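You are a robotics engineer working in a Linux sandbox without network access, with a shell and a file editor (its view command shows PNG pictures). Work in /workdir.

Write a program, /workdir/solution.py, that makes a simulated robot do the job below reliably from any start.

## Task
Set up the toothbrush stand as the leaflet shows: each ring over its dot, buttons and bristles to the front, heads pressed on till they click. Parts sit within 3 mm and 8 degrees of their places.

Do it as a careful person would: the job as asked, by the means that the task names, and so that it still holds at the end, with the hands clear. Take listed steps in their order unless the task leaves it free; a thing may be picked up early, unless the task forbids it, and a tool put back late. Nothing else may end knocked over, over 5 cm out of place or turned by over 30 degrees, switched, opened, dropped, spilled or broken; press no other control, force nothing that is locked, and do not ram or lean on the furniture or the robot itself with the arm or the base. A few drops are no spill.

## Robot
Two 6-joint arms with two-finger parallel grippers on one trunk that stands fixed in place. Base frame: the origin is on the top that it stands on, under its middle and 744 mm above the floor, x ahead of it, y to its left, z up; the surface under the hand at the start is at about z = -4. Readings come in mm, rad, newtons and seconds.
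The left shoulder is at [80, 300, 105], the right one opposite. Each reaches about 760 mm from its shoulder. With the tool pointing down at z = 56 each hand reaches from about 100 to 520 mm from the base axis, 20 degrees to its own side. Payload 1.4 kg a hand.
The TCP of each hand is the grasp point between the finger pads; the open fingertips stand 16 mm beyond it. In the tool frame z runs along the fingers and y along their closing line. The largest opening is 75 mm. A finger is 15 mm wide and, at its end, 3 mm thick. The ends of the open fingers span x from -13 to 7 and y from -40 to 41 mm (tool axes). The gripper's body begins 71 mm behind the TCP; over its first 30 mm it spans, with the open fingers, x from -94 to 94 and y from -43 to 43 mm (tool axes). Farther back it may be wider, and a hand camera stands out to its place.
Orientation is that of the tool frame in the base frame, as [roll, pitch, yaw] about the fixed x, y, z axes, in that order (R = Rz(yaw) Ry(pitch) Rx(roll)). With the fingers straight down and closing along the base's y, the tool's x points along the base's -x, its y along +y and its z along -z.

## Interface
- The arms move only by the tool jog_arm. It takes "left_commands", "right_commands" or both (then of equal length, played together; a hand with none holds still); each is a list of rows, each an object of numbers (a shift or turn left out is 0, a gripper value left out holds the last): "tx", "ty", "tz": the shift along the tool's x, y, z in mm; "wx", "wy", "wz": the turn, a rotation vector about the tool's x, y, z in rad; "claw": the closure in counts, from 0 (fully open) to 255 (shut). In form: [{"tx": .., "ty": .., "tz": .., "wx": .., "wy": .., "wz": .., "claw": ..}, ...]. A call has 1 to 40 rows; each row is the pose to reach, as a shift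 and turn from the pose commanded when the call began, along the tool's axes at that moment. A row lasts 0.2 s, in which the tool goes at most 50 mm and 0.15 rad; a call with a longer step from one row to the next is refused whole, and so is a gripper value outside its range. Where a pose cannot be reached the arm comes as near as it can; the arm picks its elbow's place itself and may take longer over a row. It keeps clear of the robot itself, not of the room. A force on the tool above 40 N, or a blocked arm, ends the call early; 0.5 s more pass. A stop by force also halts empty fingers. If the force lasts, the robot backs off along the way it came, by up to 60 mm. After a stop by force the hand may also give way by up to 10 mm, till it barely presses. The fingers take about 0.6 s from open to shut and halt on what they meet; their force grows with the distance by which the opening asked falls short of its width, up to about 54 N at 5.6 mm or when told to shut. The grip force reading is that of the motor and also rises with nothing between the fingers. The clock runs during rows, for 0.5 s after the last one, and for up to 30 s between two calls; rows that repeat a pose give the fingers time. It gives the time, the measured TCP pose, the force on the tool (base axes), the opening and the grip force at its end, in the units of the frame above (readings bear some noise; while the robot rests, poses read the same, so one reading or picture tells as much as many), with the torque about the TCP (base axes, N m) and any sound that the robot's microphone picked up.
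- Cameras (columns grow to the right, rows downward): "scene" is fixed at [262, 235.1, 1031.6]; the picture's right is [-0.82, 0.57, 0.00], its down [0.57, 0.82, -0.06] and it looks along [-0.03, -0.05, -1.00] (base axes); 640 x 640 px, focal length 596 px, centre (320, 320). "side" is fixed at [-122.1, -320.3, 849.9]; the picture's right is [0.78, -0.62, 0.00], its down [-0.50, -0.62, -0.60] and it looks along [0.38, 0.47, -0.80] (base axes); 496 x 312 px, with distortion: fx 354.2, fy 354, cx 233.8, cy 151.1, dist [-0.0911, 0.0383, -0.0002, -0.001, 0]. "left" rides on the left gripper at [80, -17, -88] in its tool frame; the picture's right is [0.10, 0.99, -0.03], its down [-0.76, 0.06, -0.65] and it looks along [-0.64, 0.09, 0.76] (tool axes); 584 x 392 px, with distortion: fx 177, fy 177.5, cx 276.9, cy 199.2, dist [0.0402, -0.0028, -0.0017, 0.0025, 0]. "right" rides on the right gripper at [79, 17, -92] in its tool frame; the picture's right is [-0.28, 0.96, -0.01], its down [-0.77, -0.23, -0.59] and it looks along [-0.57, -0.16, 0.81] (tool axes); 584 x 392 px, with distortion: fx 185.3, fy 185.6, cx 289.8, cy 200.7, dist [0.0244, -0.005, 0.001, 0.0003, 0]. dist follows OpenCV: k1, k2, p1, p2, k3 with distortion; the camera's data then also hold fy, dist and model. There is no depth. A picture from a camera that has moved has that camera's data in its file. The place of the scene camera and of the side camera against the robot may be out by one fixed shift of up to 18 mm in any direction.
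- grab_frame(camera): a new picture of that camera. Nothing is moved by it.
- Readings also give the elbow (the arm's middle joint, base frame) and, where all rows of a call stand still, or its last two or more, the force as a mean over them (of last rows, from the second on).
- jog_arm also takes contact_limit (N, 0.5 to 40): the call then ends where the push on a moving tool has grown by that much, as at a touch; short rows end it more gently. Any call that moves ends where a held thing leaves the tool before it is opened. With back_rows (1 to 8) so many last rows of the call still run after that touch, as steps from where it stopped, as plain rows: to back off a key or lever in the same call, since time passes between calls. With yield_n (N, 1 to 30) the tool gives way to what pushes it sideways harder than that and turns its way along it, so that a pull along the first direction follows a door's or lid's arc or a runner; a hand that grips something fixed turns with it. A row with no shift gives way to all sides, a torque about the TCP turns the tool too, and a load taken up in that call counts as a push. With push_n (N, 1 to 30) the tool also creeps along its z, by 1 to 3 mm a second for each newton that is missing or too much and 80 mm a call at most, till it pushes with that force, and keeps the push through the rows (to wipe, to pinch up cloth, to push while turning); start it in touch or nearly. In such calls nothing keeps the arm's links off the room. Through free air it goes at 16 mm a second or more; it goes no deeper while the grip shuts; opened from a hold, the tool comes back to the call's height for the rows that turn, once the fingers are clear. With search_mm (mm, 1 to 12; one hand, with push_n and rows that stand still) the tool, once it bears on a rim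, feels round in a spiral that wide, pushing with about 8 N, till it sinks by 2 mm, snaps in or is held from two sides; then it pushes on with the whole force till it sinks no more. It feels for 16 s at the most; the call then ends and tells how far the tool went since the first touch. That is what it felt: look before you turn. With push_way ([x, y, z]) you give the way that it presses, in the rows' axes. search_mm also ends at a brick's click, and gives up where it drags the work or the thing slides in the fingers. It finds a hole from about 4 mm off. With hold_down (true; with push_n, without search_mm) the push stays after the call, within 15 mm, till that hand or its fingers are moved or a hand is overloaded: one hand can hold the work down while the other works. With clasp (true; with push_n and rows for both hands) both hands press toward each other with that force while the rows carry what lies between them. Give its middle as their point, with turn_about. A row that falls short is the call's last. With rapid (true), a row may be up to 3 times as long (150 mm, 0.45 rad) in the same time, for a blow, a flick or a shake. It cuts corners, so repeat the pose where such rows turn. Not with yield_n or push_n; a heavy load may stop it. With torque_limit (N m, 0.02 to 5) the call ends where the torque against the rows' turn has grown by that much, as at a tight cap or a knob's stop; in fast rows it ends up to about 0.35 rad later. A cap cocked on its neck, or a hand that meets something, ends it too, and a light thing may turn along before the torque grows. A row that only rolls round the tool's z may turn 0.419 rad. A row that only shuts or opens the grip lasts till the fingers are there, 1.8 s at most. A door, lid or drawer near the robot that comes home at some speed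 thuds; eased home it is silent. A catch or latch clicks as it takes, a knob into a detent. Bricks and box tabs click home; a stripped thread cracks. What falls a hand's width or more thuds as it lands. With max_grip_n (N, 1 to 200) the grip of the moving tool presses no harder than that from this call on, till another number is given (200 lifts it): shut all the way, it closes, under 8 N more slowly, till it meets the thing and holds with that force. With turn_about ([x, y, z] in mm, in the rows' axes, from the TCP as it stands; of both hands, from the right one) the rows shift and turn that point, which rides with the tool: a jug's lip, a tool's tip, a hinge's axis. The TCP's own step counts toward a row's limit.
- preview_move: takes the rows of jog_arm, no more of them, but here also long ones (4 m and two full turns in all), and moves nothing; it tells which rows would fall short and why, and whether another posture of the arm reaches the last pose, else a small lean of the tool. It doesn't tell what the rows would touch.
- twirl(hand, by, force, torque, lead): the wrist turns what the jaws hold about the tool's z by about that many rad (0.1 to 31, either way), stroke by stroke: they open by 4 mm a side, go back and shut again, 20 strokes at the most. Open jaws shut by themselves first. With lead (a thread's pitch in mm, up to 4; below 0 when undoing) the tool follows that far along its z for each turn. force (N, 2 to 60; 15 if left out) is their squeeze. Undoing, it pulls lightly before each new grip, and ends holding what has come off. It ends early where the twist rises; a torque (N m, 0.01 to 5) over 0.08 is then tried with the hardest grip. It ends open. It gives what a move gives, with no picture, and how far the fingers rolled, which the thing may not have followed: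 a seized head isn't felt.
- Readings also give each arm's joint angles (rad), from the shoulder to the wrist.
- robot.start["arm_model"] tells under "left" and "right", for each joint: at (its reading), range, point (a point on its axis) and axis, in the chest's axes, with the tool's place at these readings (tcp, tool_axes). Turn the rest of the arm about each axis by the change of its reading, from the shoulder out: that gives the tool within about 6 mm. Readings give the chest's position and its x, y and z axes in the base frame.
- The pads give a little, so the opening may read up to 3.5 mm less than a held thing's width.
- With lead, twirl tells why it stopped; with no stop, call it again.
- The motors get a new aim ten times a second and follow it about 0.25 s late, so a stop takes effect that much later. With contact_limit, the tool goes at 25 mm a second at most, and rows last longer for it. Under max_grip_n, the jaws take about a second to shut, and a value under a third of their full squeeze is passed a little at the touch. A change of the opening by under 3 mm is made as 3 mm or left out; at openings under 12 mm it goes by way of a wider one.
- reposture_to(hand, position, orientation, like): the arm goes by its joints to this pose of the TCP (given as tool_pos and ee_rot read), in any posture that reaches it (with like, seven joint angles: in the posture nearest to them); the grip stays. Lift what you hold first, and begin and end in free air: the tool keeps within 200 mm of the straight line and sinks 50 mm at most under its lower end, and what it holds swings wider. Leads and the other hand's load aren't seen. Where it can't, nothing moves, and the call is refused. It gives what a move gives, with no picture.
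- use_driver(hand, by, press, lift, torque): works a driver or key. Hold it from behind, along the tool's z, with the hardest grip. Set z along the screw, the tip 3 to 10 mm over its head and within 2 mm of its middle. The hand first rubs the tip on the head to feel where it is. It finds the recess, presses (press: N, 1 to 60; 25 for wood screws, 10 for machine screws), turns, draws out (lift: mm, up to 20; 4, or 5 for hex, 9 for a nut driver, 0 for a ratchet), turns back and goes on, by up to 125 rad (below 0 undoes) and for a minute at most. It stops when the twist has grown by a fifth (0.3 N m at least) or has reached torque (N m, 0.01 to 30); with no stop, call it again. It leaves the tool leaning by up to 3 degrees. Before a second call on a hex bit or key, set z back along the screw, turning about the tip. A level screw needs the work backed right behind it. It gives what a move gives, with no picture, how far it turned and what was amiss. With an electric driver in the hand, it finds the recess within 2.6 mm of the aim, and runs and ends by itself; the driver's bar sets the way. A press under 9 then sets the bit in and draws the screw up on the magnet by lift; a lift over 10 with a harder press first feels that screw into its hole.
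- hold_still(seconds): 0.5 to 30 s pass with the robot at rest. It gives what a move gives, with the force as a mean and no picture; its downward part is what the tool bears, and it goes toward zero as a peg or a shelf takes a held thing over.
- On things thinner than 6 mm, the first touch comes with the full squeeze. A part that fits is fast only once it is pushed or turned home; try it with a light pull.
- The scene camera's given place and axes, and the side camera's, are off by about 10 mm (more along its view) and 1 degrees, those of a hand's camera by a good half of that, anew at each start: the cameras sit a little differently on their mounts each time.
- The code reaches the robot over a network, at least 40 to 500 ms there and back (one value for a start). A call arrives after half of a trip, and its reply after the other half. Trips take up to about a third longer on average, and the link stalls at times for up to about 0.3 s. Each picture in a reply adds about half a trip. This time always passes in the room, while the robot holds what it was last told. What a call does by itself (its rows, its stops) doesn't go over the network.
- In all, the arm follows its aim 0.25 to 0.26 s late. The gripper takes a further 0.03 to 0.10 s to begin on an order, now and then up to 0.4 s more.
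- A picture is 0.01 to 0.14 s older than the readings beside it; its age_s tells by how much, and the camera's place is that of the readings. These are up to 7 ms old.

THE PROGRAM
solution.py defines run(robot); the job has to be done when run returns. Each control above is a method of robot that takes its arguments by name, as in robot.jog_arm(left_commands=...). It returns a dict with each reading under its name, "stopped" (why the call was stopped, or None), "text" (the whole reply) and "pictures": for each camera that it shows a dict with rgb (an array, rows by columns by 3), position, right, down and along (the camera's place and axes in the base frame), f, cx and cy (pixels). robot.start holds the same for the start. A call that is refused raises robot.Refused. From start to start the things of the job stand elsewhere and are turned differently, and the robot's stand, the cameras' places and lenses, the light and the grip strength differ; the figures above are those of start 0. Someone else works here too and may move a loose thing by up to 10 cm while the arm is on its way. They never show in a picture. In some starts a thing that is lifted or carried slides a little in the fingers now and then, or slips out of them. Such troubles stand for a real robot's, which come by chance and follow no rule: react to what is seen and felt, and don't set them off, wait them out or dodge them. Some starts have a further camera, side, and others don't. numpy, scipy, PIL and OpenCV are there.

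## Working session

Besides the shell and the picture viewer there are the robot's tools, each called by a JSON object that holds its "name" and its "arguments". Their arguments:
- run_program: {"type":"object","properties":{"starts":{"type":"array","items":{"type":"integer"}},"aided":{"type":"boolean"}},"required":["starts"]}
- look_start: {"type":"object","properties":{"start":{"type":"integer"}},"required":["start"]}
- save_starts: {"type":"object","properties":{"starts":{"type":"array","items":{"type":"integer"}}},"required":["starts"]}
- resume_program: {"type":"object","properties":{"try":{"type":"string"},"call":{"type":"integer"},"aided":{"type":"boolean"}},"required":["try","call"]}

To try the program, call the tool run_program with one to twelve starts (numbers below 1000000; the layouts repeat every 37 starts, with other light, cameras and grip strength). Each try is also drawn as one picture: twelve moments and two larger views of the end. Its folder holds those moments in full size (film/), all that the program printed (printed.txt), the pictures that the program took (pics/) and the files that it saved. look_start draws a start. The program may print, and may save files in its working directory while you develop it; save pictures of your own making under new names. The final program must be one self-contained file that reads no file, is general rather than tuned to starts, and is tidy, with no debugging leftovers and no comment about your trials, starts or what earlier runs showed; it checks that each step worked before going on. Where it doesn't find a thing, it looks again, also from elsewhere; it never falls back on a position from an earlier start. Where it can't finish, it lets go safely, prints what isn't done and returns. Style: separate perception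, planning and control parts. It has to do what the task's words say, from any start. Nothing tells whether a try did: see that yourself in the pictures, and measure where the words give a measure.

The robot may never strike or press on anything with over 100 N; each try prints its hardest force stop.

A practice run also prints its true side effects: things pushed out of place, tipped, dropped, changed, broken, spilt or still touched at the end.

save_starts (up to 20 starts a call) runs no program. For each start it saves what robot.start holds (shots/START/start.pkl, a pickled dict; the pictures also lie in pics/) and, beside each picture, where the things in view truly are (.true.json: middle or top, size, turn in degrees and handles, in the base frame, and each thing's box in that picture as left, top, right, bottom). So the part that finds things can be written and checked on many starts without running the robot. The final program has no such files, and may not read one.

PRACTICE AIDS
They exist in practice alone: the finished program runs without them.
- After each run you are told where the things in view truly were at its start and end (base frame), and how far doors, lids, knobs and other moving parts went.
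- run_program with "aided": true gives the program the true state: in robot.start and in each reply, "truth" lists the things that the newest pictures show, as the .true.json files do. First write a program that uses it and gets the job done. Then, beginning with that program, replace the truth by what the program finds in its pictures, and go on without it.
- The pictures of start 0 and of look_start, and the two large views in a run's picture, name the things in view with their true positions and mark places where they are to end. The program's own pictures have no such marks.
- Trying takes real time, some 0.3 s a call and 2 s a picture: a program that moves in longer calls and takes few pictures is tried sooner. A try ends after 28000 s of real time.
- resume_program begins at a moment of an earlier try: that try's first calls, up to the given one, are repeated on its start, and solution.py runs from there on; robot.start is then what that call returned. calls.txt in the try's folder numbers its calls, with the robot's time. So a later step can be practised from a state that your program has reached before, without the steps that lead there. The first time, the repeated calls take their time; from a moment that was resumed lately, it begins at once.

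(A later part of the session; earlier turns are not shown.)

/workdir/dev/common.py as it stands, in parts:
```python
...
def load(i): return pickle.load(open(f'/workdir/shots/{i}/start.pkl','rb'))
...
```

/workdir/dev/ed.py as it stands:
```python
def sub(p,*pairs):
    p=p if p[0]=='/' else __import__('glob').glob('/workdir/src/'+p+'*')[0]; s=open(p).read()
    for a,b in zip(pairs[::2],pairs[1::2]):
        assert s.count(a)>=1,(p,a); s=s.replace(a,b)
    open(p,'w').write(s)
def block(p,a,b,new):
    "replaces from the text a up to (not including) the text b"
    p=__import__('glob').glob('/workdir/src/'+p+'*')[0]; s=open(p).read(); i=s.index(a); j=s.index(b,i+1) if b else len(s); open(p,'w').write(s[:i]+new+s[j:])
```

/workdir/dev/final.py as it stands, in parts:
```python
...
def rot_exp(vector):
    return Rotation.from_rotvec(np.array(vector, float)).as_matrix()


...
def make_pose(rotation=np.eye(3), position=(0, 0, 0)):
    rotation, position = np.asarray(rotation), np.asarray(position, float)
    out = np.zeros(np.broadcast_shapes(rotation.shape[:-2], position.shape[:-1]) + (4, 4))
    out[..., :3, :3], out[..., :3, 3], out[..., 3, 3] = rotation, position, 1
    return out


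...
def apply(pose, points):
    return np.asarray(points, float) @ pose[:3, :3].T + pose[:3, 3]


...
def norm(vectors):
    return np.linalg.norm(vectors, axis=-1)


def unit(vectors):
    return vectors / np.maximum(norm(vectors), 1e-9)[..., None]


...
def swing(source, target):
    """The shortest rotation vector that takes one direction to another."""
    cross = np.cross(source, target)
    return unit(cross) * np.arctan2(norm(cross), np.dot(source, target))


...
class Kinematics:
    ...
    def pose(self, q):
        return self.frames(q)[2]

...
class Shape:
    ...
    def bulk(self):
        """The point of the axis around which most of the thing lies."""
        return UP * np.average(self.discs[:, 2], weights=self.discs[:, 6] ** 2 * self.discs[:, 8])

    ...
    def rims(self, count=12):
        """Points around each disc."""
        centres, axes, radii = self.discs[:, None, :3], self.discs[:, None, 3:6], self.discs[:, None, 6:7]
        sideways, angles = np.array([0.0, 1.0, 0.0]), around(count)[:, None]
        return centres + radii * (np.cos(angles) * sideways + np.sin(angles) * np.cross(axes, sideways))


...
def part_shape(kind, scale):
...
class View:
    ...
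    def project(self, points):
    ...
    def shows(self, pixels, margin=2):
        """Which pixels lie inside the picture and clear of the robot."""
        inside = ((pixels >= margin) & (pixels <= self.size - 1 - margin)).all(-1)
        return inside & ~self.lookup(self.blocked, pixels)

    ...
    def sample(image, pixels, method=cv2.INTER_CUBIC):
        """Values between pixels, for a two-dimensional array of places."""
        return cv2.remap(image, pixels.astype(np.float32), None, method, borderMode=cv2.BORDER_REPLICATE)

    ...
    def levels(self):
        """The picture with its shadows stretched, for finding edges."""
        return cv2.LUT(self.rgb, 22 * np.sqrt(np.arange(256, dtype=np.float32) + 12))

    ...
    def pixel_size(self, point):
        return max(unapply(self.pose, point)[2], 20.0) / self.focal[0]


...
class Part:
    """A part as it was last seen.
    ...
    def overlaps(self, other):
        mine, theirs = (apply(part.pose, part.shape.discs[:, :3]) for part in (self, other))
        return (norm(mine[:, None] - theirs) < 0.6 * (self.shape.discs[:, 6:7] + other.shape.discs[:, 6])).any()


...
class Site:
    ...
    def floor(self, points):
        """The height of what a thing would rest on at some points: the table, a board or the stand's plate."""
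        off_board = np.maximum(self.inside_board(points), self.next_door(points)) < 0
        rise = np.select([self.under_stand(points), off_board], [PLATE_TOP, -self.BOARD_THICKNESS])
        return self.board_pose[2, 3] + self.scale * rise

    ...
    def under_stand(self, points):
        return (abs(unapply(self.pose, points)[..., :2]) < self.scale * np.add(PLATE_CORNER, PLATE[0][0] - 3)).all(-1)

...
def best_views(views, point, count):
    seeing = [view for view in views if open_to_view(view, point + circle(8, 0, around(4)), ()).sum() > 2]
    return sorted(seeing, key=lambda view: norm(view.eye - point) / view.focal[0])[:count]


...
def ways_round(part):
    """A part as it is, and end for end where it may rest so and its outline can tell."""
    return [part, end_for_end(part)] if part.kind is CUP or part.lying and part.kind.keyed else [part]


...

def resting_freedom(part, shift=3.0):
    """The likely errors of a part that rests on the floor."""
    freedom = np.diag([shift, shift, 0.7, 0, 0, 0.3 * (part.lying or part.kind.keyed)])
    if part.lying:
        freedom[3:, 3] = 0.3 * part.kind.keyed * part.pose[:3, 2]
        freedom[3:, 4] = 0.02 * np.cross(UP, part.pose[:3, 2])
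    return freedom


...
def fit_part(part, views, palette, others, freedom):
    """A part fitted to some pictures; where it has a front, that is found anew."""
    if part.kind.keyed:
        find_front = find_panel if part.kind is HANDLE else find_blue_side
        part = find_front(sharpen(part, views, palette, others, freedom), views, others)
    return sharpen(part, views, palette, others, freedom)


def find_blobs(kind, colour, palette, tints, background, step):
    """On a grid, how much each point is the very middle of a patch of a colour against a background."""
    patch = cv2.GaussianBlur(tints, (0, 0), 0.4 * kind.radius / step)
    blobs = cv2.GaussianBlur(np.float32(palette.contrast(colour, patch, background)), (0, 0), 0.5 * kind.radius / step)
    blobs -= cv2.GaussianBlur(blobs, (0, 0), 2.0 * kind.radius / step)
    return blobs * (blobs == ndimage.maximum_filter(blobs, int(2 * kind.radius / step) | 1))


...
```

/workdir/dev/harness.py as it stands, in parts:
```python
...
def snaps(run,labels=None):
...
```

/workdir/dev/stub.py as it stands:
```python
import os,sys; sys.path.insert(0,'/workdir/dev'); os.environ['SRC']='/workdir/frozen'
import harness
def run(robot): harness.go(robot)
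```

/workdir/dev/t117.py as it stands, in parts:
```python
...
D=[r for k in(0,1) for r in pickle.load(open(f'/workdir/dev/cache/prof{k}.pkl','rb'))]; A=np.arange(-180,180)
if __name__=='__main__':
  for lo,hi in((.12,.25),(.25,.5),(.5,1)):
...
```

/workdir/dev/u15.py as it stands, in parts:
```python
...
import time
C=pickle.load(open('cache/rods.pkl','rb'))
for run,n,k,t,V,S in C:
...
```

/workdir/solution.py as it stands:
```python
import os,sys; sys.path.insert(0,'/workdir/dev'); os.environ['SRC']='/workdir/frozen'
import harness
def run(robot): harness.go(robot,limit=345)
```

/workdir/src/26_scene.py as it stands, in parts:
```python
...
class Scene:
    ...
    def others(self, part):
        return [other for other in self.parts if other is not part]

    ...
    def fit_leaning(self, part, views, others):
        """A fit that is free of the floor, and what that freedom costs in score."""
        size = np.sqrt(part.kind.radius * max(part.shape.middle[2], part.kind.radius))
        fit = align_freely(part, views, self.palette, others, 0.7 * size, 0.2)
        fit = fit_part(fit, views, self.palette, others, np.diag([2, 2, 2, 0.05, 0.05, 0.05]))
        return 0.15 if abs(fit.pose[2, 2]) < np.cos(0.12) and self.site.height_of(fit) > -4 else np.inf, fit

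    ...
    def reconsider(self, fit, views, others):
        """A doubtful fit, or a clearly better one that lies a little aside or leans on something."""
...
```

```bash
cd /workdir/dev && cat > u17.py <<'E'
from state import *
import time
def straight_edges(view, count=60):
    """The longest straight edges of a picture: the normal of the plane through each and the eye, and the ray to it."""
    ends = cv2.createLineSegmentDetector().detect(np.uint8(view.levels.mean(2).clip(105, 360) - 105))[0].reshape(-1, 2, 2)
    ends = ends[view.shows(ends.mean(1))]
    rays = view.rays(ends[np.argsort(-norm(ends[:, 0] - ends[:, 1]))[:count]]).reshape(-1, 2, 3)
    return unit(np.cross(rays[:, 0], rays[:, 1])), unit(rays.sum(1))

def rod_axes(first, second, radius):
    (n1, rays), (n2, _) = straight_edges(first), straight_edges(second)
    n1, rays, n2 = np.vstack([n1, -n1])[:, None], np.vstack([rays, rays])[:, None], np.vstack([n2, -n2])
    start = first.eye + radius * n1
    depth = (radius + ((second.eye - start) * n2).sum(2)) / (rays * n2).sum(2)
    return (start + depth[..., None] * rays)[depth > 40], unit(np.cross(n1, n2))[depth > 40]

def rod_scores(model, points, axes, views):
    steps = np.arange(-120, 121, 8.0)
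    line = points[:, None] + steps[:, None] * axes[:, None]
    total = weight = 0
    r = model.kind.radius * model.shape.scale
    for view in views:
        side = unit(np.cross(axes, points - view.eye))[:, None]
        px = np.array([view.pixel_size(p) for p in points])[:, None, None]
        for sign in (-1, 1):
            a, b = (view.project(line + sign * (r + k * 1.3 * px) * side) for k in (-1, 1))
            seen = view.shows(a)
            total = total + seen * np.clip((norm(view.sample(view.levels, a) - view.sample(view.levels, b)) - 8) / 15, 0, 1)
            weight = weight + seen
    total, weight = (ndimage.uniform_filter1d(x * 1.0, 12, mode='constant') for x in (total, weight))
    score = total / (weight + 1)
    k = score.argmax(1)
    return score.max(1), line[np.arange(len(k)), k]

def find_rods(S, views, near):
    model = Part(HANDLE, 'white', part_shape(HANDLE, S.site.scale), np.eye(4))
    P, A = map(np.vstack, zip(*[rod_axes(a, b, HANDLE.radius * S.site.scale) for a, b in itertools.combinations(views, 2)]))
    h = P[:, 2] - S.site.floor(P)
    ok = (h > 6) & (h < 60) & (abs(A[:, 2]) < 0.7) & (norm((P - near)[:, :2]) < 200)
    P, A = P[ok], A[ok]
    sc, P = rod_scores(model, P, A, views)
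    out = []
    n = len(sc)
    for _ in range(8):
        k = sc.argmax()
        fits = []
        for axis in (A[k], -A[k]):
            R = rot_exp(swing(UP, axis))
            fits.append(fit_part(replace(model, pose=make_pose(R, P[k] - 52 * S.site.scale * axis)), views, S.palette, S.parts, np.diag([4, 4, 4, .05, .05, .05])))
        out.append((sc[k], max(fits, key=lambda f: f.support)))
        sc[(norm(P - P[k]) < 25) & (abs(A @ A[k]) > .95)] = 0
    return n, out
if __name__=='__main__':
  C=pickle.load(open('cache/rods.pkl','rb'))
  for run,n,k,t,V,S in C:
    if k!='handle': continue
    c=np.array(t['centre'],float); t0=time.time()
    N,out=find_rods(S,V[-4:],c+[40,30,0])
    print(run,n,len(V[-4:]),N,'%.1fs'%(time.time()-t0),' | '.join('%s%.2f s%.2f c%.2f v%.1f'%('*%.0f '%norm(f.middle-c) if norm(f.middle-c)<45 else '',s,f.support,f.contrast,f.seen) for s,f in out[:6]))
E
python u17.py
```

```text
025_start4 209 2 380 1.9s *41 0.78 s0.76 c0.29 v0.6 | *34 0.71 s0.64 c0.26 v0.7 | *32 0.69 s0.60 c0.39 v0.7 | 0.64 s0.54 c0.23 v1.0 | 0.62 s0.54 c0.51 v0.6 | 0.61 s0.55 c0.27 v1.0
025_start4 297 4 1276 3.0s *3 0.73 s0.90 c0.55 v0.9 | 0.67 s0.55 c0.45 v1.0 | 0.66 s0.56 c0.27 v1.0 | *11 0.65 s0.52 c0.27 v0.9 | *40 0.64 s0.48 c0.30 v1.0 | 0.63 s0.62 c0.22 v1.0
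025_start4 336 4 2088 3.3s 0.77 s0.55 c0.42 v1.0 | *5 0.75 s0.60 c0.42 v0.9 | 0.69 s0.64 c0.26 v0.6 | 0.69 s0.60 c0.28 v1.0 | 0.69 s0.48 c0.20 v0.5 | 0.67 s0.61 c0.28 v0.6
025_start4 502 4 3027 3.0s 0.83 s0.68 c0.49 v1.0 | 0.71 s0.71 c0.40 v1.0 | 0.70 s0.71 c0.27 v1.0 | 0.70 s0.74 c0.34 v1.0 | 0.68 s0.57 c0.43 v1.0 | 0.68 s0.73 c0.37 v1.0
021_start9 196 2 469 1.9s *4 0.79 s0.82 c0.63 v1.0 | *11 0.70 s0.55 c0.49 v1.0 | *11 0.66 s0.48 c0.57 v1.0 | 0.63 s0.40 c0.35 v1.0 | 0.60 s0.54 c0.30 v0.8 | *42 0.58 s0.45 c0.12 v1.0
021_start9 209 4 1958 3.7s *30 0.88 s0.57 c0.62 v1.0 | *41 0.72 s0.46 c0.46 v1.0 | *13 0.71 s0.38 c0.40 v1.0 | 0.71 s0.54 c0.38 v0.9 | *25 0.65 s0.42 c0.44 v1.0 | *31 0.63 s0.37 c0.28 v1.0
027_start8 1003 2 408 1.6s *14 0.79 s0.56 c0.42 v1.0 | *31 0.71 s0.61 c0.57 v1.0 | *8 0.71 s0.46 c0.39 v1.0 | *4 0.67 s0.49 c0.51 v1.0 | 0.64 s0.65 c0.27 v0.4 | 0.61 s0.54 c0.07 v0.7
027_start8 1007 4 2133 3.5s *2 0.87 s0.69 c0.61 v1.0 | *21 0.77 s0.50 c0.39 v1.0 | 0.69 s0.39 c0.03 v0.9 | 0.64 s0.37 c0.31 v1.0 | 0.63 s0.48 c0.22 v1.0 | *33 0.62 s0.30 c0.28 v1.0
033_60 100 2 690 1.4s *4 0.74 s0.67 c0.56 v0.9 | 0.67 s0.47 c0.12 v1.0 | 0.66 s0.50 c0.11 v1.0 | 0.64 s0.66 c0.02 v1.0 | 0.61 s0.53 c0.17 v1.0 | 0.60 s0.62 c0.02 v1.0
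033_60 106 4 3153 3.0s *3 0.74 s0.49 c0.39 v1.0 | 0.70 s0.61 c0.08 v1.0 | 0.69 s0.57 c0.19 v1.0 | *38 0.64 s0.35 c0.27 v1.0 | 0.64 s0.53 c0.12 v0.9 | *17 0.64 s0.49 c0.38 v0.9
033_60 134 4 1512 3.1s *3 0.82 s0.80 c0.43 v1.0 | 0.77 s0.63 c0.28 v1.0 | *17 0.75 s0.59 c0.40 v1.0 | 0.73 s0.76 c0.25 v0.6 | *28 0.73 s0.47 c0.34 v0.9 | 0.70 s0.63 c0.10 v0.6
033_60 214 4 4649 3.2s *3 0.82 s0.71 c0.58 v1.0 | 0.80 s0.70 c0.13 v1.0 | 0.80 s0.57 c0.41 v1.0 | 0.80 s0.64 c0.49 v1.0 | 0.80 s0.55 c0.40 v1.0 | 0.80 s0.61 c0.57 v1.0
033_60 357 4 2568 3.3s *3 0.79 s0.60 c0.42 v1.0 | 0.73 s0.47 c0.13 v1.0 | 0.72 s0.65 c0.14 v0.9 | 0.72 s0.70 c0.13 v0.9 | 0.71 s0.43 c0.14 v1.0 | 0.70 s0.55 c0.23 v1.0
```

```bash
cd /workdir/dev && python - <<'E'
from ed import *
sub('24','''def find_blobs(''','''def straight_edges(view):
    """For the longest straight edges in a picture: both normals of the plane through each and the eye, and its ray."""
    ends = cv2.createLineSegmentDetector().detect(np.uint8(view.levels.mean(2).clip(105, 360) - 105))[0].reshape(-1, 2, 2)
    lengths = norm(ends[:, 0] - ends[:, 1]) * view.shows(ends.mean(1))
    rays = view.rays(ends[np.argsort(-lengths)[:60]]).reshape(-1, 2, 3)
    rays = np.vstack([rays, rays[:, ::-1]])
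    return unit(np.cross(rays[:, 0], rays[:, 1])), unit(rays.sum(1))


def rod_axes(first, second, radius):
    """Points and directions of the axes of rods that would show a straight edge of each of two pictures."""
    (normals, rays), (others, _) = straight_edges(first), straight_edges(second)
    starts = first.eye + radius * normals
    depths = (radius + (second.eye - starts) @ others.T) / (rays @ others.T + 1e-9)
    points, directions = starts[:, None] + depths[..., None] * rays[:, None], unit(np.cross(normals[:, None], others))
    return points[depths > 40], directions[depths > 40]


def rod_strength(lines, radius, views):
    """How well the pictures show both sides of a rod, over twelve steps around each point of some straight lines."""
    total = weight = 0.0
    for view, side in itertools.product(views, (-1, 1)):
        outward = side * unit(np.cross(lines[:, 1] - lines[:, 0], lines[:, 0] - view.eye))[:, None]
        pixels = view.project(lines + radius * outward)
        across = 1.3 * unit(view.project(lines + (radius + 1) * outward) - pixels)
        step = norm(view.sample(view.levels, pixels + across) - view.sample(view.levels, pixels - across))
        total, weight = total + view.shows(pixels) * np.clip((step - 8) / 15, 0, 1), weight + view.shows(pixels)
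    total, weight = (ndimage.uniform_filter1d(sums, 12, mode="constant") for sums in (total, weight))
    return total / (weight + 1)


def find_fallen_handles(views, palette, site, known, near):
    """Yields guesses, by straight edges alone, for a handle near a point that lies on or against other things."""
    shape, radius = part_shape(HANDLE, site.scale), site.scale * HANDLE.radius
    points, axes = map(np.vstack, zip(*(rod_axes(*pair, radius) for pair in itertools.combinations(views, 2))))
    possible = (abs(points[:, 2] - site.floor(points) - 33) < 27) & (abs(axes[:, 2]) < 0.7) & (norm(points - near) < 200)
    if not possible.any():
        return
    axes = axes[possible]
    lines = points[possible, None] + np.arange(-120, 121, 8)[:, None] * axes[:, None]
    strength = rod_strength(lines, radius, views)
    for _ in range(4):
        line, step = np.unravel_index(strength.argmax(), strength.shape)
        middle, axis = lines[line, step], axes[line]
        strength[(norm(np.cross(middle - lines[:, 0], axes)) < 8) & (abs(axes @ axis) > 0.97)] = 0
        guess = Part(HANDLE, "white", shape, make_pose(rot_exp(swing(UP, axis)), middle - shape.bulk[2] * axis))
        yield max((fit_part(way, views, palette, known, np.diag([4, 4, 4, 0.05, 0.05, 0.05])) for way in ways_round(guess)),
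                  key=lambda fit: fit.score)


def find_blobs(''')
E
cat > u18.py <<'E'
from state import *
import time
def bur(S,f):
    p=apply(f.pose,f.shape.rims()); return ((p[...,2]-S.site.floor(p))<-3).mean()
C=pickle.load(open('cache/rods.pkl','rb'))
for run,n,k,t,V,S in C:
    if k!='handle': continue
    c=np.array(t['centre'],float); t0=time.time()
    out=list(find_fallen_handles(V[-4:],S.palette,S.site,S.parts,c+[40,30,0]))
    out2=[S.reconsider(f,best_views(V,f.middle,4),S.parts) for f in out]
    print(run,n,len(V[-4:]),'%.1fs'%(time.time()-t0),' | '.join('%s%.2f>%.2f s%.2f b%.2f'%('*%.0f>%.0f '%(norm(f.middle-c),norm(g.middle-c)) if norm(f.middle-c)<45 else '',f.score,g.score,f.support,bur(S,f)) for f,g in zip(out,out2)))
E
python u18.py
cat > u19.py <<'E'
from state import *
lib.debug=lambda *a:None
def bur(S,f):
    p=apply(f.pose,f.shape.rims()); return ((p[...,2]-S.site.floor(p))<-3).mean()
R=[]
for run in [r.split('/')[-1] for r in sorted(glob.glob('/workdir/runs/032_*'))][:5]:
    for i,(label,n,V,S,p,T) in enumerate(snaps(run,'examine')):
        if i%2==0 or not S.site.under_stand(p.middle): continue
        out=[f for f in find_fallen_handles(V[-4:],S.palette,S.site,S.parts,S.site.pose[:3,3]) if not any(f.overlaps(q) for q in S.parts)]
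        R+=[(f.score,f.support,f.contrast,f.seen,bur(S,f),S.site.under_stand(f.middle),n) for f in out]
R=np.array(R); print(len(R)); print(R[np.argsort(-R[:,0])][:25])
E
python u19.py
```

```text
025_start4 209 2 6.6s *34>34 0.44>0.44 s0.73 b0.00 | *34>37 0.42>0.48 s0.60 b0.27 | *26>32 0.43>0.46 s0.57 b0.00 | *20>20 0.44>0.44 s0.56 b0.00
025_start4 297 4 9.2s *8>2 0.44>0.68 s0.62 b0.00 | 0.40>0.46 s0.55 b0.01 | 0.37>0.37 s0.57 b0.00 | *13>13 0.29>0.29 s0.52 b0.00
025_start4 336 4 12.9s *7>1 0.41>0.51 s0.58 b0.00 | 0.41>0.41 s0.56 b0.09 | 0.43>0.43 s0.63 b0.00 | 0.36>0.36 s0.63 b0.00
025_start4 502 4 5.8s 0.51>0.51 s0.65 b0.01 | 0.41>0.41 s0.68 b0.00 | 0.54>0.54 s0.83 b0.00 | 0.25>0.36 s0.54 b0.00
021_start9 196 2 6.9s *11>4 0.59>0.68 s0.74 b0.00 | *12>3 0.46>0.69 s0.56 b0.10 | *5>4 0.35>0.69 s0.44 b0.05 | *43>43 0.33>0.33 s0.47 b0.00
021_start9 209 4 9.6s *2>2 0.72>0.72 s0.82 b0.00 | 0.38>0.38 s0.52 b0.34 | 0.28>0.73 s0.38 b0.53 | *12>2 0.33>0.71 s0.43 b0.32
027_start8 1003 2 6.3s 0.43>0.53 s0.54 b0.03 | *12>3 0.39>0.67 s0.53 b0.16 | *11>3 0.45>0.67 s0.56 b0.03 | 0.18>0.18 s0.44 b0.00
027_start8 1007 4 12.8s *5>3 0.58>0.67 s0.69 b0.00 | *24>3 0.31>0.67 s0.39 b0.08 | 0.26>0.30 s0.53 b0.35 | *6>3 0.22>0.67 s0.37 b0.26
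033_60 100 2 5.4s *33>29 0.51>0.54 s0.63 b0.01 | 0.22>0.54 s0.51 b0.45 | 0.26>0.65 s0.62 b0.70 | *32>2 0.30>0.69 s0.54 b0.21
033_60 106 4 8.0s *10>4 0.38>0.42 s0.57 b0.00 | 0.21>0.50 s0.54 b0.17 | 0.30>0.47 s0.67 b0.00 | *14>12 0.30>0.36 s0.52 b0.06
033_60 134 4 9.7s *38>38 0.48>0.48 s0.65 b0.01 | 0.53>0.53 s0.65 b0.38 | 0.37>0.50 s0.59 b0.13 | 0.49>0.52 s0.65 b0.26
033_60 214 4 7.3s 0.45>0.50 s0.57 b0.00 | 0.32>0.63 s0.67 b0.00 | 0.54>0.54 s0.66 b0.30 | 0.25>0.63 s0.63 b0.01
033_60 357 4 9.4s *3>3 0.55>0.55 s0.70 b0.00 | 0.21>0.41 s0.51 b0.07 | 0.25>0.57 s0.75 b0.37 | 0.23>0.41 s0.57 b0.00
182
[[  0.69   0.88   0.57   0.47   0.     0.   110.  ]
 [  0.67   0.77   0.64   0.62   0.     0.   243.  ]
 [  0.66   0.79   0.59   0.52   0.51   1.   310.  ]
 [  0.61   0.77   0.54   0.86   0.46   1.   310.  ]
 [  0.57   0.64   0.63   0.42   0.     0.   264.  ]
 [  0.57   0.9    0.37   0.18   0.68   0.   186.  ]
 [  0.53   0.6    0.6    1.     0.82   0.   149.  ]
 [  0.51   0.73   0.42   0.95   0.22   0.   111.  ]
 [  0.51   0.68   0.46   0.39   0.31   1.   264.  ]
 [  0.51   0.67   0.46   0.27   0.     0.   197.  ]
 [  0.5    0.71   0.41   0.91   0.     0.   658.  ]
 [  0.5    0.68   0.44   0.64   0.     1.   422.  ]
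 [  0.5    0.73   0.38   0.31   0.04   1.   264.  ]
 [  0.49   0.57   0.57   1.     0.     0.   117.  ]
 [  0.49   0.69   0.41   0.64   0.58   0.   192.  ]
 [  0.49   0.73   0.37   0.5    0.27   0.   111.  ]
 [  0.48   0.62   0.47   0.37   0.06   0.   197.  ]
 [  0.48   0.54   0.58   0.81   0.62   1.   296.  ]
 [  0.45   0.57   0.47   0.4    0.     1.   698.  ]
 [  0.44   0.53   0.51   1.     0.51   1.   149.  ]
 [  0.44   0.58   0.43   0.64   0.63   0.   149.  ]
 [  0.44   0.66   0.35   0.43   0.     1.   422.  ]
 [  0.44   0.58   0.43   0.77   0.     1.   387.  ]
 [  0.43   0.55   0.46   0.95   0.     0.   117.  ]
 [  0.42   0.63   0.36   0.45   0.     0.   627.  ]]
```

```bash
cd /workdir/dev && python - <<'E'
from ed import *
block('24','def find_fallen_handles','def find_blobs(','''def find_fallen_handles(views, palette, site, known, near):
    """Yields guesses, by straight edges, for a handle near a point that lies on or against other things."""
    def possible(spots):
        return (abs(spots[..., 2] - site.floor(spots) - 33) < 27) & (norm(spots - near) < 200)

    shape, radius = part_shape(HANDLE, site.scale), site.scale * HANDLE.radius
    points, axes = map(np.vstack, zip(*(rod_axes(*pair, radius) for pair in itertools.combinations(views, 2))))
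    lines = (points[:, None] + np.arange(-120, 121, 8)[:, None] * axes[:, None])[possible(points) & (abs(axes[:, 2]) < 0.7)]
    if not len(lines):
        return
    strength, axes = rod_strength(lines, radius, views) * possible(lines), unit(lines[:, 1] - lines[:, 0])
    for _ in range(4):
        line, step = np.unravel_index(strength.argmax(), strength.shape)
        strength[(norm(np.cross(lines[line, step] - lines[:, 0], axes)) < 8) & (abs(axes @ axes[line]) > 0.97)] = 0
        poses = [make_pose(rot_exp(swing(UP, axis)), lines[line, step] - way * axis)
                 for axis in (axes[line], -axes[line]) for way in (42, 52, 62, 72)]
        guess = max((fit_part(Part(HANDLE, "white", shape, pose), views, palette, known, LEANING_FREEDOM) for pose in poses),
                    key=lambda fit: fit.support + fit.score)
        rims = apply(guess.pose, shape.rims())
        if guess.seen > 0.7 and guess.support > 0.55 and (rims[..., 2] < site.floor(rims) - 3).mean() < 0.05:
            yield guess


''')
sub('24','''def resting_freedom(''','''LEANING_FREEDOM = np.diag([2, 2, 2, 0.05, 0.05, 0.05])


def resting_freedom(''')
sub('26','np.diag([2, 2, 2, 0.05, 0.05, 0.05])','LEANING_FREEDOM')
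E
python u18.py; python u19.py | head -8
```

```text
025_start4 209 2 7.0s *1>1 0.55>0.55 s0.82 b0.00 | *31>31 0.48>0.48 s0.63 b0.00
025_start4 297 4 10.0s *5>3 0.50>0.69 s0.65 b0.00 | 0.39>0.39 s0.57 b0.00
025_start4 336 4 13.9s *2>2 0.58>0.62 s0.76 b0.00 | 0.33>0.33 s0.64 b0.00 | 0.33>0.33 s0.60 b0.00
025_start4 502 4 10.7s 0.53>0.57 s0.73 b0.00 | 0.40>0.64 s0.73 b0.00 | 0.53>0.53 s0.83 b0.00 | 0.45>0.45 s0.71 b0.00
021_start9 196 2 3.6s *4>4 0.69>0.69 s0.83 b0.00
021_start9 209 4 6.8s *2>2 0.72>0.72 s0.82 b0.00
027_start8 1003 2 5.0s *28>3 0.51>0.67 s0.56 b0.04
027_start8 1007 4 7.7s *3>3 0.67>0.67 s0.76 b0.00
033_60 100 2 2.9s *2>2 0.72>0.72 s0.82 b0.00
033_60 106 4 8.6s *3>3 0.47>0.47 s0.67 b0.00 | 0.26>0.50 s0.62 b0.00
033_60 134 4 9.0s *4>4 0.51>0.51 s0.80 b0.00
033_60 214 4 10.6s 0.45>0.56 s0.63 b0.00 | 0.30>0.47 s0.70 b0.00 | 0.31>0.54 s0.70 b0.00
033_60 357 4 11.1s *2>2 0.56>0.56 s0.74 b0.00 | 0.22>0.41 s0.57 b0.00
12
[[  0.52   0.63   0.53   0.91   0.     0.   117.  ]
 [  0.5    0.68   0.44   1.     0.     0.   111.  ]
 [  0.47   0.57   0.52   1.     0.     0.   117.  ]
 [  0.36   0.56   0.32   1.     0.     1.   111.  ]
 [  0.34   0.55   0.29   0.73   0.     1.   387.  ]
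 [  0.31   0.59   0.21   1.     0.     0.   143.  ]
 [  0.27   0.6    0.16   1.     0.     0.   112.  ]
```

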